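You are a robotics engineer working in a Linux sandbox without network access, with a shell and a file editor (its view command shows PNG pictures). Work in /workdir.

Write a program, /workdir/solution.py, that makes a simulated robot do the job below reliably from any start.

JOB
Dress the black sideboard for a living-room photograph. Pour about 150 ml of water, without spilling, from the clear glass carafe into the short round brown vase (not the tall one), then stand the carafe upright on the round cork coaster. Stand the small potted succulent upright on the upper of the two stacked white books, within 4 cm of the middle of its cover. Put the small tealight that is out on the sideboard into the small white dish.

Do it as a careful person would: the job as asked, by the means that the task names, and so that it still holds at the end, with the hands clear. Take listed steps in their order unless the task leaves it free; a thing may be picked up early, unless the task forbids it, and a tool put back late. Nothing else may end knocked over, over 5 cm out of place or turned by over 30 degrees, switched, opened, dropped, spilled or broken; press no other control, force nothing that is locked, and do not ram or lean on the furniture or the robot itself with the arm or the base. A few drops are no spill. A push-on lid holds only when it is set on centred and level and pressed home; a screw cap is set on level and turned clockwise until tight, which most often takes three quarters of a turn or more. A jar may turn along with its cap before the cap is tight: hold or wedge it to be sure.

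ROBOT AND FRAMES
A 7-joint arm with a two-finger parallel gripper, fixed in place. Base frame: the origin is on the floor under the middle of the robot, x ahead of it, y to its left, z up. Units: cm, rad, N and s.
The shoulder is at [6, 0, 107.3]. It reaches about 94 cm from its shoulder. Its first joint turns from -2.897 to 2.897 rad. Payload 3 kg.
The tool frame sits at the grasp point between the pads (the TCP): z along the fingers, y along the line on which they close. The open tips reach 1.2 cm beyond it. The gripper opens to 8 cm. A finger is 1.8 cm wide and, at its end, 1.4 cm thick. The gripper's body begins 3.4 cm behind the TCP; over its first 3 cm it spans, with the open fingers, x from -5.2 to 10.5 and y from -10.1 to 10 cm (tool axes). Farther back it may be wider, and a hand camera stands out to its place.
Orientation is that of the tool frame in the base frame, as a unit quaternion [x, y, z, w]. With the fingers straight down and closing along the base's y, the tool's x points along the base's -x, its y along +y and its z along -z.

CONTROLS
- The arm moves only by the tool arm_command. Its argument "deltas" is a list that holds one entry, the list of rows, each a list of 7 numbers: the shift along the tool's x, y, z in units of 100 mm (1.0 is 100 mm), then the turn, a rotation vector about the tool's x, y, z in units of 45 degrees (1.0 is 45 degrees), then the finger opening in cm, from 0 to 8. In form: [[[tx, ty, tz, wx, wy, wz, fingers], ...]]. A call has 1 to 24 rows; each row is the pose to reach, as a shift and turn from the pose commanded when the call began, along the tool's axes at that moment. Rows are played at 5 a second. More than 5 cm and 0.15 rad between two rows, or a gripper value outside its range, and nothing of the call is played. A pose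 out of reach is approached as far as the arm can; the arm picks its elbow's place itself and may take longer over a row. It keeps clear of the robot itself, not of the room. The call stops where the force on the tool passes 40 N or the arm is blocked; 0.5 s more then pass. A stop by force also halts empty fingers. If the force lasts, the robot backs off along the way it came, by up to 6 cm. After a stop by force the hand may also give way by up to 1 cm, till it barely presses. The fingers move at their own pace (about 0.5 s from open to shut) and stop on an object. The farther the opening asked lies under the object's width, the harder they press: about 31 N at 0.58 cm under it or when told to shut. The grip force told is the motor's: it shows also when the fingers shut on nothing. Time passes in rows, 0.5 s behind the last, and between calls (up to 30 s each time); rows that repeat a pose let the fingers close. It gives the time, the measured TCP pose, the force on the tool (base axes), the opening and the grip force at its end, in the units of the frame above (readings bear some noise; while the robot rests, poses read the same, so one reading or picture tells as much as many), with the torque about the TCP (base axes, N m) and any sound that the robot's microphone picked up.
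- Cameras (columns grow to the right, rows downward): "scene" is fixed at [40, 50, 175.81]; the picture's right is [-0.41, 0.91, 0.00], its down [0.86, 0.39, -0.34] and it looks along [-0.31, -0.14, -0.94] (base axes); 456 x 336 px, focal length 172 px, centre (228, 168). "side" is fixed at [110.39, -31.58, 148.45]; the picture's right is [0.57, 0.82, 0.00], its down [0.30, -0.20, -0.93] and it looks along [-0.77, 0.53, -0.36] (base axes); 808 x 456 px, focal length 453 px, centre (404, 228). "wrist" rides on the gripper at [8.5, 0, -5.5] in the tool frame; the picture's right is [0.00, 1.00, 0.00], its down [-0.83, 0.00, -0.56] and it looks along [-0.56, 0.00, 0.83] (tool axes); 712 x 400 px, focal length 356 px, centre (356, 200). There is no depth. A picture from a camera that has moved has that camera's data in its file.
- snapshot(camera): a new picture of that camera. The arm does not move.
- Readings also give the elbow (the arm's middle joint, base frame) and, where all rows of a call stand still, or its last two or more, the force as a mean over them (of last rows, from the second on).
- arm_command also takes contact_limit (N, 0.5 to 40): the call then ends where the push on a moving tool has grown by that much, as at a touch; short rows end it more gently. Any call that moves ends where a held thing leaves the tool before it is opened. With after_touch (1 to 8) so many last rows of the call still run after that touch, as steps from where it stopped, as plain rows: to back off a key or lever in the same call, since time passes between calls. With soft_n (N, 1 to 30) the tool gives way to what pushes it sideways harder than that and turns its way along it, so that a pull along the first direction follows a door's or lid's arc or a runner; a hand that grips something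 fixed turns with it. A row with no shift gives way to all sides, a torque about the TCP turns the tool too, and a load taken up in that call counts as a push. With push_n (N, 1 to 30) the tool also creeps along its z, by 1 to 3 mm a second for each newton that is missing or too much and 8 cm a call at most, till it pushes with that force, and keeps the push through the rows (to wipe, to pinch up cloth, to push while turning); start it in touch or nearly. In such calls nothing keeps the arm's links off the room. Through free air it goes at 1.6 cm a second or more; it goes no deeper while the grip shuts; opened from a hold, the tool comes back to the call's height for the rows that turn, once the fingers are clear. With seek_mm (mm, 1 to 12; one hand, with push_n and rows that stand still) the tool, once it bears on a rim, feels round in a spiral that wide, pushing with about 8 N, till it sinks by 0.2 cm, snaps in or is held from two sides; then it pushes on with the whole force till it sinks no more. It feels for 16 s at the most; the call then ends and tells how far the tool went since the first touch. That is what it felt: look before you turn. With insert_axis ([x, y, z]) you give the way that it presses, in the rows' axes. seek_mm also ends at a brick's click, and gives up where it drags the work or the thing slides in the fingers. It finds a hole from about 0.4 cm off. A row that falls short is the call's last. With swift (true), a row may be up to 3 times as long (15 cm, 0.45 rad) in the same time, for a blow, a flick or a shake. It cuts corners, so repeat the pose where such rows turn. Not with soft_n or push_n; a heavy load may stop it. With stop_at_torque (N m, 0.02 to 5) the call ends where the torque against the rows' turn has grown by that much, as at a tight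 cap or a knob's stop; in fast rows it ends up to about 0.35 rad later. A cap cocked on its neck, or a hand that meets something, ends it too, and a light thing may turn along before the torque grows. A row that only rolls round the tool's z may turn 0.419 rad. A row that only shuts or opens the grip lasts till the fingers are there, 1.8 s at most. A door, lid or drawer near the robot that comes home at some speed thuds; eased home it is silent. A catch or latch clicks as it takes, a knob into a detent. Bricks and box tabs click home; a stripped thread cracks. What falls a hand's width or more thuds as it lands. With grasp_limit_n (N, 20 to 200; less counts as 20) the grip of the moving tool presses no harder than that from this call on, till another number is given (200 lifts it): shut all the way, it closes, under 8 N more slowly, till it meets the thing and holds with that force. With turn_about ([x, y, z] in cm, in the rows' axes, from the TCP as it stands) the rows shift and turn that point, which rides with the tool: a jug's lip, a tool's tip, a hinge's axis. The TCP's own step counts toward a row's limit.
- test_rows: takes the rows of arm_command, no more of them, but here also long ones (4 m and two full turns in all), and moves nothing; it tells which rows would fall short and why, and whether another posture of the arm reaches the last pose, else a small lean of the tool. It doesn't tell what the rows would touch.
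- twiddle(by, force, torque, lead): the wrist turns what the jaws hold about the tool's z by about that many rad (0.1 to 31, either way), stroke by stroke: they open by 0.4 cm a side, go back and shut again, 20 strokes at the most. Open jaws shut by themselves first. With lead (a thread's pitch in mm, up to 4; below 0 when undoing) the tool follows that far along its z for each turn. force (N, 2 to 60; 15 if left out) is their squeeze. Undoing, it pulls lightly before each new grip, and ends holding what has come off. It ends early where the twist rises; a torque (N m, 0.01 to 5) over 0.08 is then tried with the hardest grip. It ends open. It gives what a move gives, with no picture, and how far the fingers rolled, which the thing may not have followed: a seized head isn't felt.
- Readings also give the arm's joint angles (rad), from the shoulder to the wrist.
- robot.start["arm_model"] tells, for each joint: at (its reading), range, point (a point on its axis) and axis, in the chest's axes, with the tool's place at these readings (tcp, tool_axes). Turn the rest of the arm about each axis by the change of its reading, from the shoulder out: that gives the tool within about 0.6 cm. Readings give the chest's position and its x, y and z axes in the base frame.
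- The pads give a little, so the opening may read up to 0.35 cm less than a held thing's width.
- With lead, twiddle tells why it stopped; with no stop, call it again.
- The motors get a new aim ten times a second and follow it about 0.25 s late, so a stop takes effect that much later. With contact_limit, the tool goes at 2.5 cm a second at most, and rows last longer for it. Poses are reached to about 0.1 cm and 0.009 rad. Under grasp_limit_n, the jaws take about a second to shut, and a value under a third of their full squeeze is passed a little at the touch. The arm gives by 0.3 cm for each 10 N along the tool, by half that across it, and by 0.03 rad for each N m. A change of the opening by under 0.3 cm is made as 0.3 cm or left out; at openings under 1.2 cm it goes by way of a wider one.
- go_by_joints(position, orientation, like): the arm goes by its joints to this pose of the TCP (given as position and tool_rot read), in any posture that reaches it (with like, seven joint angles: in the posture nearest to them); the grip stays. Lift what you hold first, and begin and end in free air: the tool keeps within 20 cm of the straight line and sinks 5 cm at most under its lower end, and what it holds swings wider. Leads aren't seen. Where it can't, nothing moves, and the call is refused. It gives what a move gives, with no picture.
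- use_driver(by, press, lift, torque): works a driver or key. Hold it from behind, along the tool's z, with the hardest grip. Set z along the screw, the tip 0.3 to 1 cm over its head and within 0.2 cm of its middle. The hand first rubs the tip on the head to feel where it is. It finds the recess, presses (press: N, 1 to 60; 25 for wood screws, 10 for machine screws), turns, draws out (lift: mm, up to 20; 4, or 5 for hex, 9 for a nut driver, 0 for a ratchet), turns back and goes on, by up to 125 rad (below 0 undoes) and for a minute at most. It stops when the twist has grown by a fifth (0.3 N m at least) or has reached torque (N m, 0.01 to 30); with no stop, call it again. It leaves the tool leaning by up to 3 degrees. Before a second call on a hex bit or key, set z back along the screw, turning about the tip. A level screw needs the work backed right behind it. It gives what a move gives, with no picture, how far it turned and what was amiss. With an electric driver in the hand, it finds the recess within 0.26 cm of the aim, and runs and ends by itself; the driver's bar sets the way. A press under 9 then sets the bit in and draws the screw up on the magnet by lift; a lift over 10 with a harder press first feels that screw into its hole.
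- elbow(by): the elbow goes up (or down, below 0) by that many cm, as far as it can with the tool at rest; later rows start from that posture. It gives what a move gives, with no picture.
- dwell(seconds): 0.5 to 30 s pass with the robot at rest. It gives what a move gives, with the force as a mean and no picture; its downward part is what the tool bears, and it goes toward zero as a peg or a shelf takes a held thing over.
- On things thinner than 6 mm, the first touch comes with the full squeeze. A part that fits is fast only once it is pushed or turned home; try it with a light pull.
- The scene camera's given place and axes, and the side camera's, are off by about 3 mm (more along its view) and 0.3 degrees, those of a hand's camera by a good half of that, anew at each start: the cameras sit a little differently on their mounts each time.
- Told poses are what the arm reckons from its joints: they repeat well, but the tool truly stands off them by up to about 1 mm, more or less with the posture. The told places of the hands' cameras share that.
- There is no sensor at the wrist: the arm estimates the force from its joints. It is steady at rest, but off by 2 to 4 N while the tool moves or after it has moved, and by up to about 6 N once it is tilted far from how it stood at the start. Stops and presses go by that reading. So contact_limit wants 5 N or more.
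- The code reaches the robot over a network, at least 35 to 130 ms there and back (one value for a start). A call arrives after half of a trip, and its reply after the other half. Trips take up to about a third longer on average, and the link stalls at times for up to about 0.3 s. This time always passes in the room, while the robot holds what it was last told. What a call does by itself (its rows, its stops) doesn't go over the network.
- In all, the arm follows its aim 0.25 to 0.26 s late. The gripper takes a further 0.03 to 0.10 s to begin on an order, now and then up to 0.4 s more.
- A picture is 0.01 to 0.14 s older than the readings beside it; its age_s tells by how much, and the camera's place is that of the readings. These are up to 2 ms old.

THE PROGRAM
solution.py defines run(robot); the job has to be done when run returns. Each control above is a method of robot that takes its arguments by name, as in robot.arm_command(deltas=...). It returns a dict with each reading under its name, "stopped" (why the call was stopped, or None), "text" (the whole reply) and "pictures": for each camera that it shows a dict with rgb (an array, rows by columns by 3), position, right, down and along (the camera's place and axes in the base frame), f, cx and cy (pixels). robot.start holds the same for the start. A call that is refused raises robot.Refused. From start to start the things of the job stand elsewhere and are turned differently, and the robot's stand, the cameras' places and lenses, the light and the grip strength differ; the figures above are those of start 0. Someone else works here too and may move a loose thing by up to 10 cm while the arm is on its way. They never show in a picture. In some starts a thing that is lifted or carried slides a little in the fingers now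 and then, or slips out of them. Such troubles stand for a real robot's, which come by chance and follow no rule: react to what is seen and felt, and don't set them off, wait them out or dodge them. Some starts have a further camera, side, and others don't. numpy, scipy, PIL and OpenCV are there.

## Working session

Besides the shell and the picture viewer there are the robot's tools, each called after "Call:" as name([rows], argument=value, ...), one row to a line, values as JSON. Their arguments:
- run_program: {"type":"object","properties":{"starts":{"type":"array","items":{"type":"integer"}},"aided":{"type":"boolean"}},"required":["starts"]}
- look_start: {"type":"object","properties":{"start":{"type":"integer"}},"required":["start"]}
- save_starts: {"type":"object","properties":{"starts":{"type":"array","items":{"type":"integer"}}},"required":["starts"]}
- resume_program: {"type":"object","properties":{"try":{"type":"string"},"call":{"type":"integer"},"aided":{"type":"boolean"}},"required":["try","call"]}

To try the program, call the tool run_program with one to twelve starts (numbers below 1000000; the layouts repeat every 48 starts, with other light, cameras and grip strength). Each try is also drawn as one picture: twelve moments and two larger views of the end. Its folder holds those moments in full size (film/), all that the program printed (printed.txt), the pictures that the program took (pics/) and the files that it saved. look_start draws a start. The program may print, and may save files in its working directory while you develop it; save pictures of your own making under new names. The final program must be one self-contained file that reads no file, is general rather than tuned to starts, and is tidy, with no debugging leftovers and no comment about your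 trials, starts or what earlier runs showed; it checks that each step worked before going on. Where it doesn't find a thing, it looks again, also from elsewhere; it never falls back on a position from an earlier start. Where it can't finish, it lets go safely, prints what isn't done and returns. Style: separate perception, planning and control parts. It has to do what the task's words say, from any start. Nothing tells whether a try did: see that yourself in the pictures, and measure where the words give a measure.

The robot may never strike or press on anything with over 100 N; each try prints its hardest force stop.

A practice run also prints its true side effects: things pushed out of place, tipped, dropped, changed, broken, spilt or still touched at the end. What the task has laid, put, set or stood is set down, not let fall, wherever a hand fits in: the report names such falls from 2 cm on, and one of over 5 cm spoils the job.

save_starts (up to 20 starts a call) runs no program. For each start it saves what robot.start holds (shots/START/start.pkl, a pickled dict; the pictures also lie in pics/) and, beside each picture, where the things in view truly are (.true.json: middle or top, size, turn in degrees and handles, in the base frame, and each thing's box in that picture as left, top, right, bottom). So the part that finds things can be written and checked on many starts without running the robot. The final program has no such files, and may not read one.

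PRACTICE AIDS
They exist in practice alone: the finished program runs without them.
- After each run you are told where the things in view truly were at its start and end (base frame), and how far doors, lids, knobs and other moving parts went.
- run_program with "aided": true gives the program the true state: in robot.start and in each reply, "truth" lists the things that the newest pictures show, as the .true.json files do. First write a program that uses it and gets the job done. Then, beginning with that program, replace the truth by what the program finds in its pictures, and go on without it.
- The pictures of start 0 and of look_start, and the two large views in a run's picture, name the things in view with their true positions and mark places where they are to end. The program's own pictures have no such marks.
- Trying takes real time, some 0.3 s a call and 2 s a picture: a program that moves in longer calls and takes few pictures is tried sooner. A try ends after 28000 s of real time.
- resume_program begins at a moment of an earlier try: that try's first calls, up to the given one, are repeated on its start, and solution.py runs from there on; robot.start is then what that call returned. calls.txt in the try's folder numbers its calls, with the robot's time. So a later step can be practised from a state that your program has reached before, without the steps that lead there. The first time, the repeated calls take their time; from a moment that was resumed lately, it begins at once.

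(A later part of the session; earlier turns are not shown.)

```bash
cd /workdir && cat src/a_head.py src/d_ctrl.py
```

```text
"""Dress the sideboard: water the round vase, then place the carafe, the succulent and the tealight.

The file has four parts: geometry and known shapes, perception (pictures to places),
planning (places to collision-free paths) and control (paths to robot calls, with checks).
Units are cm, rad, N and s, in the robot's base frame unless said otherwise.
"""
from contextlib import suppress
from dataclasses import dataclass, field, replace
from functools import cached_property

import cv2
import numpy as np
from scipy.ndimage import map_coordinates
from scipy.spatial.transform import Rotation, Slerp

# ======================================================================================
# Geometry and known shapes
# ======================================================================================

UP = np.array([0.0, 0.0, 1.0])
TOP = 98.2                              # height of the sideboard's top
BOARD_HALF = np.array([76.5, 20.8])     # half its length and depth
OPEN = 8.0                              # widest finger opening
CAMERA_AT = np.array([8.57, 0.0, -5.4])  # wrist camera, in the tool frame
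CAMERA_TILT = np.radians(34.2)


def unit(v):
    v = np.asarray(v, float)
    return v / np.linalg.norm(v, axis=-1, keepdims=True)


def heading(angle):
    return np.stack([np.cos(angle), np.sin(angle), np.zeros(np.shape(angle))], -1)


def bearing(v):
    return np.arctan2(v[1], v[0])


def wrap(angle, period=2 * np.pi):
    return (angle + period / 2) % period - period / 2


def turn(rotvec):
    return Rotation.from_rotvec(rotvec).as_matrix()


def rotvec_of(matrix):
    return Rotation.from_matrix(matrix).as_rotvec()


def tool_frame(yaw, pitch, roll=0.0):
    """Fingers along `yaw` and pitched down by `pitch`; at roll 0 the camera is on top."""
    z = heading(yaw) * np.cos(pitch) - UP * np.sin(pitch)
    x = heading(yaw) * np.sin(pitch) + UP * np.cos(pitch)
    return np.column_stack([x, np.cross(z, x), z]) @ turn(UP * roll)


def ring(radius, z, n=48):
    return radius * heading(np.linspace(0, 2 * np.pi, n, endpoint=False)) + z * UP


def rectangle(half_x, half_y, z, per_side=1):
    corners = np.array([[half_x, half_y, z], [-half_x, half_y, z], [-half_x, -half_y, z], [half_x, -half_y, z]])
    return np.vstack([np.linspace(a, b, per_side, endpoint=False) for a, b in zip(corners, np.roll(corners, -1, 0))])


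def grid(half_x, half_y, step):
    nx, ny = int(half_x / step + 1e-6), int(half_y / step + 1e-6)
    x, y = np.meshgrid(np.arange(-nx, nx + 1) * step, np.arange(-ny, ny + 1) * step)
    return np.column_stack([x.ravel(), y.ravel(), np.zeros(x.size)])


@dataclass(frozen=True, eq=False)
class Shape:
    """A kind of thing, with its origin in the middle of its foot."""
    loops: list          # level cross-sections, from the foot up
    colour: str          # key of COLOURS
    inside: np.ndarray   # points that show that colour
    outside: np.ndarray  # points close by that should not
    profile: np.ndarray = None  # (height, radius) pairs of a round thing
    boxes: tuple = ()    # parts of a square thing: middle x and y, half length, half depth, top, bottom
    rim: bool = True     # whether the top loop shows as an edge
    panels: tuple = ()   # sharp outlines on the front, which stand in for a soft silhouette
    seat: float = 0.0    # height at which another thing stands on it
    edges_needed: tuple = (0.42, 0.3)  # least edge score of a sighting where the colour is missing, and where it agrees

    @property
    def height(self):
        return max(box[4] for box in self.boxes) if self.boxes else self.profile[-1, 0]

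    @property
    def radius(self):
        return self.boxes[0][3] if self.boxes else self.profile[:, 1].max()

    @property
    def reach(self):
        return np.hypot(*self.boxes[0][2:4]) if self.boxes else self.radius


def round_shape(profile, colour, inside, outside, **details):
    def spots(rings):
        return np.vstack([ring(r, z, 12) for z, r in rings])
    return Shape([ring(r, z) for z, r in profile], colour, spots(inside), spots(outside),
                 profile=np.array(profile, float), **details)


def square_shape(half_x, half_y, z0, z1, colour, **details):
    inside = np.vstack([rectangle(half_x - d, half_y - d, z1, 6) for d in (1.2, 3.0)])
    return Shape([rectangle(half_x, half_y, z) for z in (z0, z1)], colour, inside,
                 rectangle(half_x + 2.5, half_y + 2.5, z1, 6), **details)


def panel(x0, x1, y, z0, z1):
    return np.array([[x0, y, z0], [x1, y, z0], [x1, y, z1], [x0, y, z1]])


SHAPES = {
    "radio": square_shape(12.8, 4.0, 0.8, 15.3, "cream",
                          boxes=((0, 0, 13, 4.3, 15.8), (0, 1, 10, 2, 19.2), (7.7, -5, 3.8, 0.9, 6.7, 3.9)),
                          panels=(panel(-11.1, 2.0, -4.3, 2.8, 13.6), panel(4.2, 10.7, -4.3, 10.0, 12.9))),
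    "books": square_shape(11.0, 8.6, 3.0, 6.0, "white", seat=6.0,
                          boxes=((0, 0, 11.2, 8.8, 6.0), (0, 0, 12.7, 9.8, 3.0))),
    "succulent": round_shape([(0, 3.2), (0.6, 3.55), (3, 4.0), (5.3, 4.2), (6.5, 4.1), (8.2, 3.7), (10.5, 1.5)],
                             "leaf", [(8.0, 2.6), (9.0, 1.3)], [(8.0, 5.5)], rim=False, edges_needed=(0.42, 0.22)),
    "vase": round_shape([(0, 6.2), (1.3, 7.2), (2.5, 7.8), (8.4, 7.85), (10, 7.4), (14.3, 4), (15.7, 3.5), (17.1, 3.8)],
                        "brown", [(4, 6.5), (8, 6.5), (7, 3), (13, 3.5)], [(6, 11)], edges_needed=(0.3, 0.3)),
    "tall vase": round_shape([(0, 4.3), (2.5, 6.0), (13, 6.0), (15, 5.5), (21.3, 2.7), (24, 2.85)],
                             "dark brown", [(3, 4.5), (8, 4.5), (13, 4.5), (20, 2)], [(6, 9)]),
    "carafe": round_shape([(0.6, 5.4), (8.2, 5.5), (19.6, 3.3), (22, 3.5), (25.2, 4.05)],
                          "glass", [(2, 4.2), (5, 4.5), (10, 4), (16, 2.8)], [(1, 8)], edges_needed=(0.3, 0.3)),
    "dish": round_shape([(0, 3.2), (2.4, 5.5)], "white", [(2.3, 4.6), (2, 2.5)], [(2.0, 7.2)], seat=0.8),
    "coaster": round_shape([(0, 5.0), (0.6, 5.0)], "cork", [(0.6, 4.1), (0.6, 2)], [(0.6, 6.3)], seat=0.6),
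    "tealight": round_shape([(1.3, 1.9), (1.6, 1.9)], "white", [(1.5, 1.1)], [(1.5, 3.2)]),
}
GOES_ON = {"carafe": "coaster", "succulent": "books", "tealight": "dish"}


@dataclass(frozen=True, eq=False)
class Thing:
    name: str
    foot: np.ndarray
    yaw: float = 0.0
    quality: float = 0.0

    @property
    def shape(self):
        return SHAPES[self.name]

    @property
    def seat(self):
        return self.foot + self.shape.seat * UP

    def place(self, points):
        return points @ turn(UP * self.yaw).T + self.foot

    @property
    def loops(self):
        return [self.place(loop) for loop in self.shape.loops]

    def distance(self, points):
        """Signed distance from points to the thing's surface."""
        local = points - self.foot
        if self.shape.boxes:
            local = local @ turn(UP * self.yaw)
            return np.min([box_distance(local - [x, y, 0], *size) for x, y, *size in self.shape.boxes], axis=0)
        r, z = np.hypot(local[..., 0], local[..., 1]), local[..., 2]
        profile = self.shape.profile
        outline = np.vstack([profile, [profile[-1, 0], 0]])
        nearest = np.full(r.shape, np.inf)
        for (z0, r0), (dz, dr) in zip(outline, np.diff(outline, axis=0)):
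            s = np.clip(((z - z0) * dz + (r - r0) * dr) / (dz * dz + dr * dr), 0, 1)
            nearest = np.minimum(nearest, (z - z0 - s * dz) ** 2 + (r - r0 - s * dr) ** 2)
        within = r < np.interp(z, profile[:, 0], profile[:, 1], right=0)
        return np.sqrt(nearest) * np.where(within, -1, 1)


def box_distance(local, half_x, half_y, top, bottom=-np.inf):
    """Signed distance to an upright box."""
    x, y, z = np.moveaxis(local, -1, 0)
    excess = np.stack([np.abs(x) - half_x, np.abs(y) - half_y, np.maximum(z - top, bottom - z)], -1)
    return np.linalg.norm(np.maximum(excess, 0), axis=-1) + np.minimum(excess.max(-1), 0)


@dataclass(frozen=True, eq=False)
class Board:
    """The sideboard's top: local x runs along it, local y towards the wall behind it."""
    middle: np.ndarray
    yaw: float

    def place(self, points):
        return points @ turn(UP * self.yaw).T + self.middle

    def local(self, points):
        return (points - self.middle) @ turn(UP * self.yaw)

    def holds(self, points, margin=0.0):
        return (np.abs(self.local(points)[..., :2]) < BOARD_HALF - margin).all(-1)


# ======================================================================================
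# Control
# ======================================================================================

WATER = 150.0                                # ml to pour
STEADY, SLOW, GENTLE, CREEP = 13, 7, 2.2, 1  # speeds of the tool
TOUCH = 6.0                                  # the force that counts as a touch
SURVEY_BEARINGS = np.radians([-40, 3, 47, 90])
MOST_STEPS = 24                              # for one errand, with all repeats


@dataclass(frozen=True)
class Errand:
    """A thing that has to be set on its support."""
    name: str
    leeway: float     # how far off the middle it may be aimed
    tolerance: float  # how far off the middle it may end
    squeeze: float    # the hardest grip that it gets

    @property
    def support(self):
        return GOES_ON[self.name]


ERRANDS = (Errand("carafe", 0.4, 1.8, 200), Errand("succulent", 1.5, 3.0, 20), Errand("tealight", 0.8, 3.0, 20))


class Setback(Exception):
    """A step did not go as planned; it may be tried again."""


class Dropped(Setback):
    """The held thing has left the fingers."""


class Arm:
    """The arm and its gripper, driven by poses in the base frame."""

    def __init__(self, robot):
        self.robot, self.kinematics = robot, Kinematics(robot.start)
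        self.opening = OPEN  # as commanded
        self.grip = None     # on the thing that is held
        self.read(robot.start)

    @property
    def key(self):
        return self.grip.key_at(*self.pose)

    def read(self, reply):
        self.pose = np.array(reply["position"], float), Rotation.from_quat(reply["tool_rot"]).as_matrix()
        self.joints = np.array(reply["joint angles"], float)
        self.width, self.time = reply["width"], reply["time_s"]

    def call(self, control, **arguments):
        reply = control(**arguments)
        self.read(reply)
        if self.grip and self.width < 0.5 * HELD_WIDTHS[self.grip.name][0]:
            raise Dropped(f"the {self.grip.name} slipped out of the fingers")
        return reply

    def go(self, posture):
        """Go by the joints; whether the posture was reached."""
        position, frame = self.kinematics.chain(posture)[:2]
        try:
            reply = self.call(self.robot.go_by_joints, position=position[0].tolist(), like=posture.tolist(),
                              orientation=Rotation.from_matrix(frame[0]).as_quat().tolist())
        except self.robot.Refused:
            return False
        if reply["stopped"]:
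            raise Setback("the arm was stopped on its way")
        return np.abs(self.joints - posture).max() < 0.25

    def play(self, positions, frames, **options):
        """One call through the poses; whether it got to the last one."""
        position, frame = self.pose
        rows = np.column_stack([(positions - position) @ frame / 10, rotvec_of(frame.T @ frames) / (np.pi / 4),
                                np.full(len(positions), self.opening)])
        if self.call(self.robot.arm_command, deltas=[rows.tolist()], **options)["stopped"]:
            self.wait(0.5)
            return False
        return np.linalg.norm(self.pose[0] - positions[-1]) < 1.5 \
            and np.linalg.norm(rotvec_of(self.pose[1].T @ frames[-1])) < 0.08

    def legs(self, grip, keys, speed):
        positions, frames = grip.poses(np.atleast_2d(keys))
        return legs(np.vstack([self.pose[0], positions]), np.vstack([self.pose[1][None], frames]), speed)

    def follow(self, grip, keys, speed, at_stops=None):
        for leg in self.legs(grip, keys, speed):
            if not self.play(*leg):
                raise Setback("the arm was stopped on its way")
            if at_stops:
                at_stops()

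    def feel(self, grip, key, speed):
        """Go slowly towards a key and stop at a touch; the distance that is left."""
        for leg in self.legs(grip, key, speed):
            if not self.play(*leg, contact_limit=TOUCH):
                break
        return np.linalg.norm(grip.poses(key)[0] - self.pose[0])

    def fingers(self, opening, **options):
        self.opening = opening
        self.call(self.robot.arm_command, deltas=[[[0.0] * 6 + [float(opening)]] * 4], **options)

    def wait(self, seconds):
        return self.call(self.robot.dwell, seconds=seconds)

    def weigh(self):
        """A moment and the mean force on the tool then."""
        force = self.wait(0.5)["mean force"]
        return self.time - 0.25, force

    def let_go(self):
        """Open the fingers a little, if they are shut."""
        grip, self.grip = self.grip, None
        if not self.opening:
            self.fingers(min(max(self.width, HELD_WIDTHS[grip.name][0] if grip else 4.4) + 1.0, OPEN))

    def shift(self, by, speed):
        self.follow(Grip("hand", *self.pose), np.r_[by, 0, 0], speed)

    def draw_back(self):
        self.let_go()
        self.shift(-3 * self.pose[1][:, 2], GENTLE)
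        self.shift(-5 * self.pose[1][:, 2], SLOW)


class Scene:
    """Where things stand, kept up to date from the cameras."""

    def __init__(self, arm):
        self.arm, self.board = arm, None
        self.things = {}    # by name, each where it was last seen or left
        self.known = set()  # names of those that were found there at the last look for them
        self.camera_shift = wrist_camera_shift(arm.robot.start["pictures"]["wrist"])

    @property
    def standing(self):
        return [thing for thing in self.things.values() if not self.arm.grip or thing.name != self.arm.grip.name]

    def view(self, camera):
        """A new picture, without the parts of it that the robot and its load hide."""
        arm = self.arm
        picture = arm.robot.snapshot(camera=camera)["pictures"][camera]
        if camera == "wrist":
            view = View(picture, self.camera_shift, arm.width)
        else:
            view = View(picture)
            centres, radii = arm.kinematics.balls(arm.joints)
            view.cover_balls(centres[0], radii)
            view.cover_balls(*carried(np.vstack([HAND_BALLS, finger_balls(arm.width)]), *arm.pose))
        if arm.grip:
            position, frame = arm.pose
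            loops = [position + arm.grip.in_tool(loop) @ frame.T for loop in SHAPES[arm.grip.name].loops]
            for pair in zip(loops, loops[1:]):
                view.cover(np.vstack(pair))
        if self.board:
            view.balance(self.board)
        return view

    def views(self):
        return [self.view("wrist"), self.view("scene")]

    def record(self, name, found, views):
< truncated lines 367-401 >
..."
        thing = self.things[name]
        fit = Finder(name, [view], self.standing).refine(thing, 1.2, 0.06)
        if fit.quality > 0.5:
            self.things[name] = fit
        return self.things[name].foot - thing.foot

    def in_place(self, errand):
        if not self.known >= {errand.name, errand.support}:
            return False
        return np.linalg.norm((self.things[errand.name].foot - self.things[errand.support].foot)[:2]) < errand.tolerance


class Dresser:
    """Does the job step by step and checks each step."""

    def __init__(self, robot):
        self.random = np.random.default_rng(0)
        self.arm = Arm(robot)
        self.scene = Scene(self.arm)
        self.poured = 0.0
        self.emptied = False  # whether the carafe has been tilted all the way

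    @property
    def planner(self):
        return Planner(self.arm.kinematics, Room(self.scene.board, self.scene.standing), self.random)

    @property
    def here(self):
        return Route(self.arm.grip, self.arm.joints, self.arm.joints, self.arm.key)

    # ----- looking round

    def travel(self, goal):
        """Take the empty hand to a posture; whether there was a way."""
        for _ in range(5):
            way = self.planner.travel(self.arm.joints, goal)
            if way is not None and all(self.arm.go(posture) for posture in way):
                return True
        return False

    def survey(self):
        """Sweep round high above the sideboard and find it and all that is on it."""
        scene, views = self.scene, []
        for offset in np.radians([0, -22, -66]):
            views.append(scene.view("scene"))
            for direction in sorted(SURVEY_BEARINGS, reverse=bool(self.arm.joints[0] > SURVEY_BEARINGS.mean())):
                self.arm.go(overlook(self.arm.kinematics, direction + offset))
                views.append(scene.view("wrist"))
            scene.board = find_board(views)
            if scene.board:
                break
        else:
            raise Setback("the sideboard was not found")
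        for view in views:
            view.balance(scene.board)
        for name in [name for name in SHAPES if not scene.search(name, views)]:
            self.seek(name)

    def look_at(self, point, name):
        return any(self.travel(posture) for posture in self.planner.viewpoints(point, self.arm.joints, name)[:3])

    def seek(self, name):
        """Go and look for a thing: where it was last, from two sides; on its support; then all along the sideboard."""
        scene = self.scene
        guesses = [scene.things[name]] * 2 if name in scene.things else []
        if guesses and GOES_ON.get(name) in scene.things:
            guesses.append(Thing(name, scene.things[GOES_ON[name]].seat))
        for guess in guesses:
            if self.look_at(guess.foot + guess.shape.height / 2 * UP, name):
                view = scene.view("wrist")
                if scene.locate(guess, view, 18):
                    scene.watch([view], but=name)
                    return True
        return any(self.look_at(scene.board.place(np.array([along, 0, 0])), name)
                   and scene.search(name, [scene.view("wrist")])
                   for along in np.linspace(1, -1, 5) * (BOARD_HALF[0] - 15))

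    # ----- taking, carrying and setting down

    def take(self, errand):
        arm, planner, planned = self.arm, self.planner, self.scene.things[errand.name]
        route = planner.handle(planned, arm.joints, lambda routes: self.onward(planner, routes, errand))
        if not route or not self.travel(route.first):
            raise Setback(f"there is no free way to the {errand.name}")
        grip, grasp = route.grip, route.stages["take"][-1]
        arm.fingers(grip.opening)

        def aim():
            thing = self.scene.confirm(planned, self.scene.views())
            twist = wrap(thing.yaw - grasp[3], np.pi / 4) if errand.name == "succulent" else 0
            return np.r_[thing.foot, grasp[3] + twist, 0]

        arm.follow(grip, grip.backed_off(aim(), 6), STEADY)
        key = aim()
        if arm.feel(grip, grip.backed_off(key, 3), GENTLE) > 0.5:
            raise Setback(f"the fingers met something short of the {errand.name}")
        self.close_on(grip, self.aim_at_neck(key) if errand.name == "carafe" else aim(), errand.squeeze)

    def neck_offset(self, pose):
        """How far the carafe's neck is from between the fingers at a pose, judged by its rim; or None."""
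        slide = rim_slide(self.scene.view("wrist"), *pose, CARAFE_GRIP, self.random)
        return slide and pose[1] @ CARAFE_GRIP.slid(*slide).in_tool(CARAFE_GRIP.point)

    def aim_at_neck(self, key):
        offset = self.neck_offset(CARAFE_GRIP.poses(key))
        if offset is None or np.linalg.norm(offset) > 1.5:
            self.scene.known.discard("carafe")
            raise Setback("the carafe is not where it was")
        return shifted(key, offset)

    def close_on(self, grip, key, squeeze):
        arm = self.arm
        self.scene.known.discard(grip.name)
        left = arm.feel(grip, key, 0.8 * GENTLE)
        if left > 0.5 and grip.name == "succulent":
            # A finger has come down on the rosette's base; a light squeeze higher up centres the plant.
            arm.follow(grip, grip.backed_off(key, left + 0.2), GENTLE)
            self.scene.confirm(self.scene.things[grip.name], self.scene.views())
            self.scene.known.discard(grip.name)
            arm.fingers(0, grasp_limit_n=squeeze)
            arm.fingers(grip.opening)
            left = arm.feel(grip, key, CREEP)
        if left > 0.5:
            raise Setback(f"the fingers met something short of the {grip.name}")
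        arm.fingers(0, grasp_limit_n=squeeze)
        narrowest, widest = HELD_WIDTHS[grip.name]
        if not narrowest < arm.width < widest:
            raise Setback(f"the grip on the {grip.name} is not sound")
        arm.grip = grip

    def look_past_load(self):
        """A new wrist view; a carafe that has slid in the fingers is allowed for from now on."""
        arm, view = self.arm, self.scene.view("wrist")
        slide = arm.grip.name == "carafe" and rim_slide(view, *arm.pose, CARAFE_GRIP, self.random)
        if slide:
            arm.grip = CARAFE_GRIP.slid(*slide)
        return view

    def fit_to_pour(self):
        return self.arm.width < HELD_WIDTHS["carafe"][1] \
            and np.linalg.norm(self.arm.grip.point - CARAFE_GRIP.point) < 1.3

    def carry(self, way, look):
        """Rise, swing across and sink along a way, with a look at each stop."""
        def check():
            self.scene.watch([look(), self.scene.view("scene")])

        for keys, speed in ((way[:3], SLOW), (way[3:-3], STEADY), (way[-3:], SLOW)):
            if np.abs(keys[:, :3] - self.arm.key[:3]).max() > 0.5 or speed == STEADY:
                self.arm.follow(self.arm.grip, keys, speed, check)

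    def put(self, way, end, support):
        arm = self.arm
        self.carry(way, self.look_past_load)
        if support:
            end = shifted(end, self.scene.drift(support, self.scene.view("wrist")))
        if arm.feel(arm.grip, arm.grip.raised(end, 1.5), GENTLE) < 0.5:
            arm.feel(arm.grip, shifted(end, (0.1 if support == "dish" else -1.5) * UP), CREEP)
        if support == "dish":
            arm.shift(0.35 * UP, CREEP)  # room for the fingers to open inside the dish's sloping wall
        if arm.key[2] < end[2] - 1.3:
            self.scene.known.discard(support)
            raise Setback(f"nothing bears the {arm.grip.name}")
        self.release()

    def let_go(self):
        """Open the fingers and note where they leave their load."""
        name, key = self.arm.grip.name, self.arm.key
        self.scene.things[name] = Thing(name, seated(name, key[None, :3], self.scene.standing)[0], key[3])
        self.arm.let_go()

    def release(self):
        """Leave the load. The carafe's neck nearly fills the open fingers, so they are centred on its waist first."""
        arm, name = self.arm, self.arm.grip.name
        self.let_go()
        for _ in range(4 if name == "carafe" else 0):
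            offset, fingers = self.neck_offset(arm.pose), arm.pose[1][:, 2]
            if offset is None or np.linalg.norm(np.cross(offset * [1, 1, 0.5], fingers)) < 0.25:
                break
            arm.shift(offset - (offset @ fingers) * fingers, GENTLE)
        arm.draw_back()

    # ----- pouring

    def pour(self, way, yaw, side):
        arm, vase = self.arm, self.scene.things["vase"]
        upright, looking, _ = pour_stations(vase, yaw, side)

        def check_grip():
            if not self.fit_to_pour():
                raise Setback("the carafe slid in the fingers")

        def look():
            view = self.look_past_load()
            check_grip()
            return view

        def check_mouth():
            check_grip()
            if not mouth_in_view(vase, self.scene.view("wrist")):
                raise Setback("the vase's mouth is not under the carafe's lip")

        self.carry(way, look)
        arm.follow(arm.grip, spread((upright, looking), (8,)), STEADY)
        vase = self.scene.confirm(vase, [look(), self.scene.view("scene")])
        ready = pour_stations(vase, yaw, side)[-1]
        arm.follow(arm.grip, spread((looking, ready), (6,)), SLOW)
        try:
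            look()
            self.measure_out(lambda tilt: pour_key(vase, yaw, side, tilt), check_mouth)
        finally:
            arm.follow(arm.grip, np.vstack([ready, spread((ready, looking, upright), (6, 8))]), STEADY)

    def measure_out(self, key_for, check):
        """Tilt step by step, weighing between the steps, till enough has run out; then tilt back."""
        arm, tilt, before = self.arm, READY_TILT, self.poured
        arm.follow(arm.grip, key_for(tilt), SLOW)
        gauge, wanted = PourGauge(arm.time, self.random), WATER - before
        try:
            while not self.emptied:
                gauge.weighed(*arm.weigh())
                self.poured = before + gauge.poured(0.9)
                if gauge.samples == 1:
                    check()
                elif gauge.poured(1.4) > wanted:
                    break
                elif gauge.samples > 2 and gauge.poured(8) < wanted and gauge.poured(1) - gauge.poured() < 4:
                    step = np.radians(np.clip((wanted + 20 - gauge.poured(1000)) / gauge.PER_DEGREE, 0.6, 1.6))
                    tilt, last = tilt + step, abs(arm.key[4])
                    arm.follow(arm.grip, key_for(tilt), STEADY)
                    gauge.tilted(arm.time - 0.3, np.degrees(abs(arm.key[4]) - last))
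                    self.emptied = tilt > LAST_TILT
        finally:
            arm.follow(arm.grip, [key_for(angle) for angle in np.linspace(tilt, READY_TILT, 5)[1:]], 1.6 * STEADY)
            arm.wait(1.0)

    # ----- the job

    def wants_water(self, errand):
        return errand.name == "carafe" and self.poured < 0.88 * WATER and not self.emptied

    def done(self, errand):
        return self.scene.in_place(errand) and not self.wants_water(errand)

    def needs(self, errand):
        return [errand.support] + ["vase"] * int(self.wants_water(errand))

    def onward(self, planner, routes, errand):
        """The routes continued through all that is left to do with the thing in hand."""
        if self.wants_water(errand):
            routes = planner.pour(routes, self.scene.things["vase"])
        return planner.put(routes, self.scene.things[errand.support].seat, errand.support, errand.leeway)

    def go_on_with_load(self, errand):
        """Pour or set down; where that cannot be done, the thing is set aside, to be taken anew."""
        ready = self.scene.known.issuperset(self.needs(errand)) and (not self.wants_water(errand) or self.fit_to_pour())
        routes = self.onward(self.planner, [self.here], errand) if ready else []
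        if not routes:
            self.set_aside()
        elif self.wants_water(errand):
            self.pour(*routes[0].stages["pour"])
        else:
            self.put(*routes[0].stages["put"])

    def set_aside(self):
        routes = self.planner.put_anywhere(self.here)
        if not routes:
            raise Setback(f"there is no free way for the {self.arm.grip.name}")
        self.put(*routes[0].stages["put"])

    def advance(self, errand):
        """Do the step that comes next."""
        missing = [name for name in self.needs(errand) + [errand.name] if name not in self.scene.known]
        if self.arm.grip:
            self.go_on_with_load(errand)
        elif not missing:
            self.take(errand)
        elif not self.seek(missing[0]):
            raise Setback(f"the {missing[0]} was not found")

    def attempt(self, step, *arguments):
        """Do a step; after a setback, get the hand free again. Tells whether the step went well."""
        try:
            step(*arguments)
            return True
        except (Setback, self.arm.robot.Refused) as setback:
            print(f"Setback: {setback}.")
            with suppress(Setback, self.arm.robot.Refused):
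                if isinstance(setback, Dropped):
                    self.let_go()
                if not self.arm.grip and self.scene.board and self.planner.free_gap(self.arm.joints) < 3:
                    self.arm.draw_back()
            return False

    def run_errand(self, errand):
        for _ in range(MOST_STEPS):
            if self.done(errand):
                return
            self.attempt(self.advance, errand)
        if self.arm.grip and not self.attempt(self.set_aside):
            self.attempt(self.lower_and_release)

    def lower_and_release(self):
        arm = self.arm
        if arm.grip:
            arm.feel(arm.grip, np.r_[arm.key[:2], TOP - 1, arm.key[3], 0], GENTLE)
            self.release()

    def stand_back(self):
        """Take the hand clear, and check from there that everything is still in its place."""
        direction = np.clip(bearing(self.scene.board.middle), *SURVEY_BEARINGS[[0, -1]])
        self.travel(overlook(self.arm.kinematics, direction))
        self.scene.watch(self.scene.views())

    def dress(self):
        if any(self.attempt(self.survey) for _ in range(2)):
            for _ in range(2):
                for errand in ERRANDS:
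                    self.run_errand(errand)
                if self.attempt(self.stand_back) and not self.shortcomings():
                    break

    def shortcomings(self):
        little = [f"only {self.poured:.0f} ml of water are poured"] if self.poured < 0.88 * WATER else []
        return little + [f"the {errand.name} is not seen on the {errand.support}"
                         for errand in ERRANDS if not self.scene.in_place(errand)]


def run(robot):
    dresser = Dresser(robot)
    dresser.dress()
    shortcomings = dresser.shortcomings()
    print("Not done: " + "; ".join(shortcomings) + "." if shortcomings
          else f"Done, with about {dresser.poured:.0f} ml poured.")
```

```bash
cd /workdir && cat src/c_plan.py
```

```text
# ======================================================================================
# Planning
# ======================================================================================

# Balls round the gripper's body, its camera and the last link: centre in the tool frame, and radius.
HAND_BALLS = np.array(
    [(0, y, -8.0, 3.0) for y in np.linspace(-7.4, 7.4, 6)]
    + [(0, y, -5.3, 2.2) for y in np.linspace(-8.2, 8.2, 6)]
    + [(a * x, b * y, z, radius) for a in (-1, 1) for b in (-1, 1)
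       for x, y, z, radius in ((1.9, 9.2, -9.5, 1.2), (1.1, 9.2, -4.6, 1.2), (1.8, 7.0, -12.3, 2.1))]
    + [(-4.2, y, z, 1.4) for y in (-1.2, 1.2) for z in (-5.6, -7.2)]
    + [(9.2, -0.9, -6.6, 1.9), (9.2, 0.9, -6.6, 1.9), (5.5, 0, -8.3, 1.5)]
    + [(0, 0, z, 4.7) for z in (-12.5, -15.5, -19, -22, -25)])
ARM_RADII = np.array([8.0, 8.0, 8.5, 8.5, 7.5, 7.5, 5.5, 5.2, 5.1, 5.2, 5.3])
POSTS = (((6, 0), 9.0, 116.0), ((-16, 17), 4.0, 150.0))  # the robot's base and mast: axis, radius, top
HEAD, HEAD_RADIUS = np.array([-14.0, 17.0, 155.0]), 11.0
WALLS = BOARD_HALF + [10.5, 0.3]  # from the middle of the sideboard, along and across it
FAR = 12.0               # a clearance beyond which nothing matters
STRAIGHT_ELBOW = 0.5     # reading of the fourth joint at full stretch
TURN_RADIUS = 32.0       # a turn of one radian takes as long as a shift by this much

HELD_WIDTHS = {"carafe": (6.3, 7.4), "succulent": (7.4, 7.87), "tealight": (3.2, 4.1)}  # openings of a sound grip
LOOK_TILT, READY_TILT, LAST_TILT = np.radians([58, 70, 102])


class Kinematics:
    """The arm's geometry, for many postures at once."""

    def __init__(self, start):
        model, chest = start["arm_model"], np.array(start["chest position"], float)
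        self.reference = np.array(model["at"])
        self.axes, self.points = unit(model["axis"]), np.array(model["point"]) + chest
        self.low, self.high = np.array(model["range"]).T
        self.low[3] = STRAIGHT_ELBOW
        self.tcp = np.array(model["tcp"]) + chest
        self.frame = Rotation.from_matrix(np.array(model["tool_axes"]).T).as_matrix()
        self.shoulder = self.points[1]

    def chain(self, joints):
        """Tool positions, tool frames, joint points and joint axes."""
        change = np.atleast_2d(joints) - self.reference
        rotation, shift = np.tile(np.eye(3), (len(change), 1, 1)), np.zeros((len(change), 3))
        points, axes = np.empty((2, len(change), 7, 3))
        for j, angle in enumerate(change.T[..., None, None]):
            points[:, j], axes[:, j] = rotation @ self.points[j] + shift, rotation @ self.axes[j]
            cross = np.cross(np.eye(3), self.axes[j])
            rotation = rotation @ (np.eye(3) + np.sin(angle) * cross + (1 - np.cos(angle)) * (cross @ cross))
            shift = points[:, j] - rotation @ self.points[j]
        return rotation @ self.tcp + shift, rotation @ self.frame, points, axes

    def solve(self, positions, frames, seeds, rounds=50):
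        """Postures near the seeds that reach the poses, and whether they do."""
        joints = np.array(seeds, float)
        for left in range(rounds, -1, -1):
            tcp, frame, points, axes = self.chain(joints)
            error = np.hstack([(positions - tcp) / 30, rotvec_of(frames @ frame.transpose(0, 2, 1))])
            size = np.linalg.norm(error, axis=1)
            if left == 0 or size.max() < 1e-3:
                return joints, size < 4e-3
            rates = np.concatenate([np.cross(axes, tcp[:, None] - points) / 30, axes], 2)
            damping = (1e-4 + 0.02 * np.minimum(size, 1) ** 2)[:, None, None] * np.eye(6)
            step = (rates @ np.linalg.solve(rates.transpose(0, 2, 1) @ rates + damping, error[..., None]))[..., 0]
            step /= np.maximum(1, 2 * np.abs(step).max(1, keepdims=True))
            joints = np.clip(joints + step, self.low + 0.03, self.high - 0.03)

    def postures(self, positions, frames, count, random):
        """Elbow-up postures for the poses, with the index of the pose that each one reaches."""
        index = np.repeat(np.arange(len(positions)), count)
        seeds = random.uniform([-0.9, -0.6, -0.9, 1.2, -2.0, 1.0, -3.0], [0.9, 1.0, 0.9, 2.6, 2.0, 2.8, 1.5],
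                               (len(index), 7))
        seeds[::3, [0, 2, 4]] *= 0.2
        seeds[1::3, :3] *= 1.7
        seeds[:, 0] += bearing((positions[index] - self.shoulder).T)
        joints, reached = self.solve(positions[index], frames[index], seeds)
        return joints[reached], index[reached]

    def track(self, joints, positions, frames):
        """The postures that the arm takes along tool paths, and the indices of the paths that it can follow."""
        postures, alive = np.empty(positions.shape[:2] + (7,)), np.arange(len(joints))
        for step in range(positions.shape[1]):
            moved, reached = self.solve(positions[alive, step], frames[alive, step], joints, rounds=3)
            good = reached & (np.abs(moved - joints).max(1) < 0.5)
            alive, joints = alive[good], moved[good]
            postures[alive, step] = joints
            if not len(alive):
                break
        return postures[alive], alive

    def margin(self, joints):
        return np.minimum(joints - self.low, self.high - joints).min(-1)

    def balls(self, joints):
        """Centres and radii of balls round the arm, from the shoulder to the wrist."""
        points, axes = self.chain(joints)[2:]
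        shoulder, elbow, wrist = points[:, 1], points[:, 3], points[:, 4]
        upper, hinge, fore, side = axes[:, 2], axes[:, 3], axes[:, 4], axes[:, 5]
        arm = np.stack([shoulder + 13 * upper, shoulder + 22 * upper, elbow + 5 * hinge, elbow - 5 * hinge,
                        wrist - 29 * fore, wrist - 22 * fore, wrist - 15 * fore + 6 * side,
                        wrist - 7 * fore + 8 * side, wrist + 8.5 * side, wrist + 4 * side, wrist], 1)
        return arm, ARM_RADII


def overlook(kinematics, direction):
    """A posture high above everything, with the wrist camera facing outward."""
    position = kinematics.shoulder * [1, 1, 0] + 30 * heading(direction) + (TOP + 50) * UP
    seed = [[direction, -0.5, 0, 1.5, 0, 2.1, 0]]
    return kinematics.solve(position, tool_frame(direction, np.pi / 2, np.pi), seed)[0][0]


def carried(balls, positions, frames):
    """Centres and radii of balls that ride on the tool."""
    return positions[..., None, :] + balls[:, :3] @ np.swapaxes(frames, -1, -2), balls[:, 3]


def finger_balls(opening):
    return np.array([(0, side * (opening / 2 + out), z, radius)
                     for side in (-1, 1) for out, z, radius in ((0.7, 0.2, 1.1), (1.2, -2.0, 1.5))])


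@dataclass(frozen=True, eq=False)
class Room:
    """What the robot has to keep clear of."""
    board: Board
    things: list

    def without(self, *names):
        return Room(self.board, [thing for thing in self.things if thing.name not in names])

    def clearance(self, centres, radii, top=True, wall_slack=0.0):
        """The least gap between a set of balls and the walls, the things and, if asked, the sideboard."""
        local = self.board.local(centres)
        gap = np.minimum(WALLS[1] - local[..., 1], WALLS[0] - np.abs(local[..., 0])) + wall_slack
        if top:
            gap = np.minimum(gap, box_distance(local, *BOARD_HALF, 0))
        x, y, z = np.ascontiguousarray(np.moveaxis(centres, -1, 0))
        for thing in self.things:
            reach = radii + FAR + thing.shape.reach
            near = ((x - thing.foot[0]) ** 2 + (y - thing.foot[1]) ** 2 < reach ** 2) \
                & (z < thing.foot[2] + thing.shape.height + FAR + radii)
            gap[near] = np.minimum(gap[near], thing.distance(centres[near]))
        return np.minimum((gap - radii).min(-1), FAR)

    def arm_clearance(self, kinematics, joints):
        """The same for whole postures, which also have to keep the forearm and the hand off the robot itself."""
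        flat = joints.reshape(-1, 7)
        centres, radii = kinematics.balls(flat)
        own = np.minimum(own_clearance(centres[:, 2:], radii[2:]),
                         own_clearance(*carried(HAND_BALLS[::3], *kinematics.chain(flat)[:2])))
        return np.minimum(self.clearance(centres, radii), own).reshape(joints.shape[:-1])


def own_clearance(centres, radii):
    """The least gap between a set of balls and the robot's base, mast and head."""
    gap = np.linalg.norm(centres - HEAD, axis=-1) - HEAD_RADIUS
    for axis, radius, top in POSTS:
        beside = np.linalg.norm(centres[..., :2] - axis, axis=-1) - radius
        gap = np.minimum(gap, np.hypot(np.maximum(beside, 0), np.maximum(centres[..., 2] - top, 0)))
    return (gap - radii).min(-1)


def attitude(keys):
    """A key is a thing's foot, its yaw and its tilt about its own x; this gives the thing's axes."""
    yaw, tilt = keys[..., 3], keys[..., 4, None]
    left = heading(yaw + np.pi / 2)
    return np.stack([heading(yaw), left * np.cos(tilt) + UP * np.sin(tilt),
                     UP * np.cos(tilt) - left * np.sin(tilt)], -1)


def shifted(key, shift):
    return key + np.r_[shift, 0, 0]


@dataclass(frozen=True, eq=False)
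class Grip:
    """How the tool holds a thing: the TCP and the tool's axes in the thing's own frame."""
    name: str
    point: np.ndarray
    frame: np.ndarray
    opening: float = OPEN

    def poses(self, keys):
        axes = attitude(keys)
        return keys[..., :3] + axes @ self.point, axes @ self.frame

    def key_at(self, position, frame):
        axes = frame @ self.frame.T
        key = np.array([0, 0, 0, bearing(axes[:, 0]), np.arctan2(axes[2, 1], axes[2, 2])])
        return shifted(key, position - attitude(key) @ self.point)

    def backed_off(self, key, back, up=0.0):
        return shifted(key, up * UP - back * self.poses(key)[1][:, 2])

    def raised(self, key, rise):
        """Higher by `rise`; a hand that leans over the thing draws it up along the fingers at first."""
        fingers = self.poses(key)[1][:, 2]
        return self.backed_off(key, min(rise, 8) / -fingers[2], max(rise - 8, 0)) if fingers[2] < -0.5 \
            else shifted(key, rise * UP)

    def slid(self, shift, turned):
        """The grip after the thing's top has shifted and turned in the fingers."""
        top = SHAPES[self.name].height * UP
        return replace(self, point=(self.point - top - shift) @ turned + top, frame=turned.T @ self.frame)

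    def in_tool(self, points):
        return (points - self.point) @ self.frame

    @cached_property
    def load(self):
        """Balls round the held thing and the fingers on it, in the tool frame."""
        shape = SHAPES[self.name]
        size = min(0.4 * shape.radius, shape.height / 2)
        heights = np.linspace(size, shape.height - size, int(shape.height / 6) + 1)
        centres = np.vstack([ring(np.interp(z, *shape.profile.T) - size, z, 5) for z in heights])
        balls = np.column_stack([self.in_tool(centres), np.full(len(centres), 1.3 * size)])
        return np.vstack([balls, finger_balls(HELD_WIDTHS[self.name][1])])


CARAFE_GRIP = Grip("carafe", np.array([-0.3, 0, 20.0]), tool_frame(0, 0))  # level, round its waist


def grips_for(thing):
    """Ways to hold a thing: the grip, the yaws that it may be taken at, and a cost."""
    def grip(height, pitch, roll, behind, opening=OPEN):
        return Grip(thing.name, np.array([-behind, 0, height]), tool_frame(0, np.radians(pitch), roll), opening)

    if thing.name == "carafe":
        return [(CARAFE_GRIP, np.radians(np.arange(0, 360, 15)), 0)]
    if thing.name == "succulent":
        # The pot is wider than the fingers open; the base of the rosette fits across its narrow sides.
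        return [(grip(8.1, *lean), thing.yaw + np.radians(np.arange(0, 360, 45)), cost) for *lean, cost in
                ((90, np.pi, 0, 0), (90, np.pi, 0.7, 5), (82, np.pi, 0.5, 10), (82, 0, 0.5, 10))]
    return [(grip(height, *lean, opening=5.6), np.radians(np.arange(0, 360, 12)), cost) for height, *lean, cost in
            ((1.55, 90, np.pi, 0, 0), (1.65, 80, np.pi, 0.2, 2), (1.75, 71, np.pi, 0.4, 4), (1.7, 75, 0, 0.3, 4),
             (1.8, 63, np.pi, 0.55, 6), (1.8, 60, 0, 0.55, 6))]


def pour_key(vase, yaw, side, tilt, back=0.0, up=0.0):
    """The tilted carafe with its lip over the vase's mouth, or drawn back from there; side 1 pours to the right."""
    height, radius = SHAPES["carafe"].profile[-1]
    key = np.array([0, 0, 0, yaw, side * tilt])
    over_mouth = vase.shape.height + 2.7 + 5.2 * np.cos(tilt) + up
    back += 0.7 + 2.5 * max(np.cos(tilt) - 0.15, 0)  # the gripper's lower end passes close by the vase's neck
    lip = vase.foot + over_mouth * UP + 1.5 * side * heading(yaw + np.pi / 2) - back * heading(yaw)
    return shifted(key, lip - attitude(key) @ [0, -side * radius, height])


def pour_stations(vase, yaw, side):
    """The carafe upright short of the vase, tilted so that the camera sees past it, and ready to pour."""
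    return [pour_key(vase, yaw, side, 0.0, back=17, up=11), pour_key(vase, yaw, side, LOOK_TILT, back=17, up=5),
            pour_key(vase, yaw, side, READY_TILT, up=2)]


def spread(corners, counts):
    """Keys along straight pieces between the corners, without the first corner."""
    return np.vstack([a + (b - a) * np.arange(1, n + 1)[:, None] / n for a, b, n in zip(corners, corners[1:], counts)])


def legs(positions, frames, speed):
    """A tool path as rows, five a second, cut into calls that each speed up and slow down smoothly."""
    turns = Rotation.from_matrix(frames)
    lengths = np.maximum(np.linalg.norm(np.diff(positions, axis=0), axis=1),
                         TURN_RADIUS * (turns[:-1].inv() * turns[1:]).magnitude())
    run = np.r_[0, np.cumsum(5 * lengths / speed + 1e-6)]
    calls = int(np.ceil(run[-1] / 21))
    rows = np.arange(1, np.ceil(run[-1] / calls) + min(3, int(run[-1])) + 1)
    pace = np.minimum(np.minimum(rows, rows[::-1]), 4)
    shares = (np.arange(calls)[:, None] + np.cumsum(pace) / pace.sum()) / calls
    return [(np.column_stack([np.interp(at, run, axis) for axis in positions.T]), Slerp(run, turns)(at).as_matrix())
            for at in np.minimum(shares, 1) * run[-1]]


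@dataclass(frozen=True, eq=False)
class Route:
    """A way through the stages of handling one thing, as far as it has been planned."""
    grip: Grip
    first: np.ndarray   # posture at the beginning
    joints: np.ndarray  # posture at the end
    key: np.ndarray     # the thing at the end
    cost: float = 0.0
    stages: dict = field(default_factory=dict)  # what was chosen for "take", "pour" and "put"


def grouped(routes):
    """Routes by the key that they end at."""
    groups = {}
    for route in routes:
        groups.setdefault(tuple(route.key.round(3)), []).append(route)
    return [(group[0].key, group) for group in groups.values()]


def tightness(gaps):
    return np.maximum(1 - gaps / 4, 0) ** 2 + np.maximum(1 - gaps / 1.5, 0) ** 2


class Planner:
    """Searches stage by stage for tool paths that the arm can follow without touching anything."""

    def __init__(self, kinematics, room, random):
        self.kinematics, self.room, self.random = kinematics, room, random

    def hand_gap(self, grip, keys, loaded=True, support=None):
        """The clearance of the hand, its fingers and what they hold."""
        poses, room = grip.poses(keys), self.room.without(grip.name)
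        gaps = room.clearance(*carried(HAND_BALLS, *poses))
        slack = 1.5 if support else 0.0  # a support may lie so near the wall that its thing only just fits
        for balls, when in ((grip.load, loaded), (finger_balls(grip.opening), np.logical_not(loaded))):
            if np.any(when):
                tips = room.without(support).clearance(*carried(balls, *poses), top=False, wall_slack=slack)
                gaps = np.minimum(gaps, np.where(when, tips, FAR))
        return gaps

    def extend(self, options, keep, support=None, empty_steps=0):
        """The best of some options, each a route with its next choice, that choice's keys and its cost."""
        if not options:
            return []
        routes, choices, keys, costs = zip(*options)
        grip, keys = routes[0].grip, np.array(keys)
        postures, alive = self.kinematics.track(np.array([route.joints for route in routes]), *grip.poses(keys))
        strain = np.maximum(1 - self.kinematics.margin(postures) / 0.35, 0) ** 2
        effort = np.array([routes[i].cost + costs[i] for i in alive]) + 3 * strain.max(1) + 3 * strain.mean(1) \
            + 0.2 * np.abs(np.diff(postures, axis=1)).max(2).sum(1)
        best, order, loaded = {}, np.argsort(effort), np.arange(keys.shape[1])[::-1] >= empty_steps
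        for batch in (order[n:n + 40] for n in range(0, len(order), 40)):
            if sum(route.cost < effort[batch[0]] + 2 for route in best.values()) >= keep:
                break
            gaps = np.minimum(self.room.without(grip.name).arm_clearance(self.kinematics, postures[batch]),
                              self.hand_gap(grip, keys[alive[batch]], loaded, support))
            totals = effort[batch] + 4 * tightness(gaps).max(1) + 10 * tightness(gaps).mean(1)
            for n, gap, cost in zip(batch, gaps, totals):
                i, kind = alive[n], tuple(np.rint(postures[n, -1] / 0.5))
                free = gap.min() > 0.3 or (loaded[0] and gap.min() > -0.5 and gap[3:].min() > 0.3)
                if free and (kind not in best or cost < best[kind].cost):
                    best[kind] = replace(routes[i], joints=postures[n, -1], key=keys[i, -1], cost=cost,
                                         stages={**routes[i].stages, **choices[i]})
        return sorted(best.values(), key=lambda route: route.cost)[:keep]

    def handle(self, thing, joints, rest):
        """The best whole route for a thing, or None; `rest` takes routes on from the grasp to their end."""
        found = []
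        for grip, yaws, cost in grips_for(thing):
            if not any(route.cost < cost + 3 for route in found):
                found += rest(self.take(thing, grip, yaws, joints, cost))
        return min(found, key=lambda route: route.cost, default=None)

    def take(self, thing, grip, yaws, joints, cost):
        """Routes that come in on a thing; the stage is its keys at the stand-off, close by and at the grasp."""
        stand_offs = ((18, 3), (10, 14)) if thing.name == "carafe" else ((17, 0), (6, 6))
        grasps = np.array([np.r_[thing.foot, yaw, 0] for yaw in yaws])
        ways = [(grip.backed_off(key, *far), grip.backed_off(key, 6), key)
                for key in grasps[self.hand_gap(grip, grasps, loaded=False) > 0.3] for far in stand_offs]
        if not ways:
            return []
        options = []
        starts = grip.poses(np.array(ways)[:, 0])
        for posture, i in zip(*self.kinematics.postures(*starts, 1500 // len(ways), self.random)):
            extra = cost + 2 * (i % 2) + 0.15 * np.abs(posture - joints).max()
            options.append((Route(grip, posture, posture, ways[i][0]), {"take": ways[i]},
                            spread(ways[i][:1] + ways[i], (1, 4, 3)), extra))
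        return self.extend(options, keep=50 if thing.name == "carafe" else 16, empty_steps=8)

    def swing(self, grip, start, end, height, inward):
        """Keys that rise to a height above the top, swing round the shoulder, bent inward, and sink to the end."""
        ends = np.array([grip.raised(key, max(TOP + height - key[2], 0)) for key in (start, end)])
        out, share = (ends[:, :2] - self.kinematics.shoulder[:2]) @ [1, 1j], np.arange(1, 19) / 18
        arc = out[0] * (out[1] / out[0]) ** share
        arc *= 1 - inward * (1 - (2 * share - 1) ** 4) / np.abs(arc)
        across = spread(ends, (len(share),))
        across[:, :2] = np.column_stack([arc.real, arc.imag]) + self.kinematics.shoulder[:2]
        return np.vstack([spread((start, ends[0]), (3,)), across, spread((ends[1], end), (3,))])

    def swings(self, grip, start, end, support=None, keep=3):
        """The lowest swings on which the hand is free, if possible above the sideboard, with their costs."""
        spare = 2 if grip.name == "carafe" else 0  # it may slide down as far as its rim
        ways = np.array([self.swing(grip, start, end, height + spare, inward)
                         for height in (3, 6, 10, 14, 22, 29) for inward in (0, 9, 18, -7)])
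        gaps = self.hand_gap(grip, ways[:, 2:-2], support=support)
        beyond = ~self.room.board.holds(ways[..., :3], 2.0)
        length = np.linalg.norm(np.diff(ways[..., :3], axis=1), axis=2).sum(1)
        costs = 0.1 * (ways[..., 2].mean(1) - TOP) + 2 * beyond.mean(1) + 0.02 * length
        totals = (costs + 4 * tightness(gaps).max(1) + 10 * tightness(gaps).mean(1)).round(6)
        return [(ways[i], costs[i]) for i in np.unique(totals, return_index=True)[1] if gaps[i, 1:].min() > 0.3][:keep]

    def yaw_from_radial(self, key):
        return wrap(key[3] - bearing(key[:3] - self.kinematics.shoulder))

    def turned(self, start, foot, change):
        """The yaw at `foot` that lies `change` off what a plain swing from the start would give."""
        before, after = (bearing(point - self.kinematics.shoulder) for point in (start[:3], foot))
        return start[3] + wrap(after - before) + change

    def pour(self, routes, vase):
        """Routes that go on through pouring; the stage is the way there, and the yaw and side to pour at."""
        if not routes:
            return []
        grip, pours = routes[0].grip, []
        for yaw in np.radians(np.arange(0, 360, 12)):
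            for side in (-1, 1):
                stations = pour_stations(vase, yaw, side)
                keys = spread(stations + [pour_key(vase, yaw, side, LAST_TILT)] + stations[::-1], (5, 5, 3, 3, 5, 5))
                if self.hand_gap(grip, keys).min() > 1 \
                        and len(self.kinematics.postures(*grip.poses(keys[12:13]), 12, self.random)[0]):
                    pours.append((side, keys))
        options = []
        for start, group in grouped(routes):
            for side, keys in pours:
                change = self.yaw_from_radial(keys[-1]) - self.yaw_from_radial(start)
                keys = keys.copy()
                keys[:, 3] = yaw = self.turned(start, keys[-1, :3], change)
                for way, cost in self.swings(grip, start, keys[-1], keep=2):
                    options += [(route, {"pour": (way, yaw, side)}, np.vstack([way, keys]), cost) for route in group]
        return self.extend(options, keep=30)

    def put(self, routes, spot, support, leeway=0.0):
        """Routes that go on to set the thing down and leave it; the stage is the way, the last key and the support."""
        options = []
        for start, group in grouped(routes):
            grip, ends = group[0].grip, []
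            for change in np.radians(np.arange(-180, 181, 15)):
                shifts = np.vstack([np.zeros(3), ring(leeway, 0, 8)])
                keys = np.array([np.r_[spot + shift, self.turned(start, spot, change), 0] for shift in shifts])
                gaps = self.hand_gap(grip, keys, loaded=False, support=support)
                costs = 8 * tightness(gaps) + 2.5 * shifts.any(1)
                if gaps[costs.argmin()] > 0.3:
                    ends.append((costs.min() + 0.5 * abs(change), keys[costs.argmin()], 2.5 * (costs.argmin() > 0)))
            for _, end, aside in sorted(ends, key=lambda entry: entry[0])[:9]:
                over = grip.raised(end, 4)
                down_and_away = spread((over, end, grip.backed_off(end, 8)), (1, 3))
                for way, cost in self.swings(grip, start, over, support):
                    keys = np.vstack([way, down_and_away])
                    options += [(route, {"put": (way, end, support)}, keys, cost + aside) for route in group]
        return self.extend(options, keep=1, support=support, empty_steps=4)

    def put_anywhere(self, route):
        """Routes that go on to set the thing on a free spot close by."""
        spots = self.room.board.place(grid(*(BOARD_HALF - 8), 4.0))
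        spots = spots[self.room.clearance(spots[:, None] + UP, SHAPES[route.grip.name].radius, top=False) > 3]
        for spot in spots[np.argsort(np.linalg.norm(spots - route.key[:3], axis=1))][:40:4]:
            routes = self.put([route], spot, None)
            if routes:
                return routes
        return []

    def viewpoints(self, target, joints, name=None):
        """New postures from which the wrist camera sees a point, or the named thing there; the nearest first."""
        radial = bearing(target - self.kinematics.shoulder)
        positions, frames = [], []
        for steep in np.radians([85, 65, 48]):
            for yaw in radial + np.radians([0, -40, 40, -80, 80]):
                eye = target - 34 * tool_frame(yaw, steep)[:, 2]
                sight = np.linspace(target, eye, 12)[3:]
                if all(thing.distance(sight).min() > 2 for thing in self.room.without(name).things):
                    for frame in (tool_frame(yaw, steep + CAMERA_TILT, np.pi), tool_frame(yaw, steep - CAMERA_TILT)):
                        positions.append(eye - frame @ CAMERA_AT)
                        frames.append(frame)
        postures = self.reachable(np.array(positions), np.array(frames), joints) if positions else []
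        return [posture for posture in postures if np.linalg.norm(posture - joints) > 0.3]

    def reachable(self, positions, frames, joints):
        """A roomy posture for each of the poses that has one, the nearest first."""
        postures, index = self.kinematics.postures(positions, frames, 18, self.random)
        if not len(postures):
            return []
        good = (self.free_gap(postures) > 4) & (self.kinematics.margin(postures) > 0.12)
        chosen = {}
        for n in np.argsort(np.linalg.norm(postures - joints, axis=1) + 0.5 * np.abs(postures[:, 2])):
            if good[n]:
                chosen.setdefault(index[n], postures[n])
        return list(chosen.values())

    def free_gap(self, joints):
        """The clearance of postures with open, empty fingers."""
        hand = carried(np.vstack([HAND_BALLS, finger_balls(OPEN)]), *self.kinematics.chain(joints.reshape(-1, 7))[:2])
        return np.minimum(self.room.arm_clearance(self.kinematics, joints),
                          self.room.clearance(*hand).reshape(joints.shape[:-1]))

    def travel(self, start, goal):
        """Postures through which the empty hand gets to the goal by its joints, or None."""
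        ends, count = np.array([start, goal]), 150
        tcp, frame = self.kinematics.chain(ends)[:2]
        vias = []
        for n in (0, 1):
            rise, back, inward = self.random.uniform(0, [[28], [12], [0.3]], (3, count))[..., None]
            lifted = tcp[n] + rise * UP - back * frame[n, :, 2] + inward * (self.kinematics.shoulder - tcp[n]) * [1, 1, 0]
            postures = self.kinematics.solve(lifted, frame[n], np.tile(ends[n], (count, 1)), rounds=8)[0]
            postures[count // 2:] += self.random.normal(0, 0.3, (count - count // 2, 7))
            vias.append(np.vstack([ends[n], np.clip(postures, self.kinematics.low + 0.1, self.kinematics.high - 0.1)]))
        vias[0][1::5], vias[1][2::5] = start, goal
        ways = [(start, first, second, goal) for first, second in zip(*vias)]
        paths = np.array([spread(way, (8, 26, 8)) for way in ways])
        gaps, (start_gap, goal_gap) = self.free_gap(paths), self.free_gap(ends)
        to_start, to_goal = (np.linalg.norm(paths - end, axis=2) for end in ends)
        needed = np.minimum(3, np.minimum(start_gap - 0.5 + 4 * to_start, goal_gap - 0.5 + 4 * to_goal))
        steps = np.linalg.norm(np.diff(paths, axis=1, prepend=paths[:, :1]), axis=2)
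        cost = np.where((gaps > needed).all(1), (steps * (1 + 8 * (1 - gaps / FAR) ** 2)).sum(1), np.inf)
        cost[0] -= 0.4
        if not np.isfinite(cost.min()):
            return None
        way = ways[cost.argmin()]
        return spread(way, [int(np.ceil(np.abs(b - a).max() / 1.1)) for a, b in zip(way, way[1:])])
```

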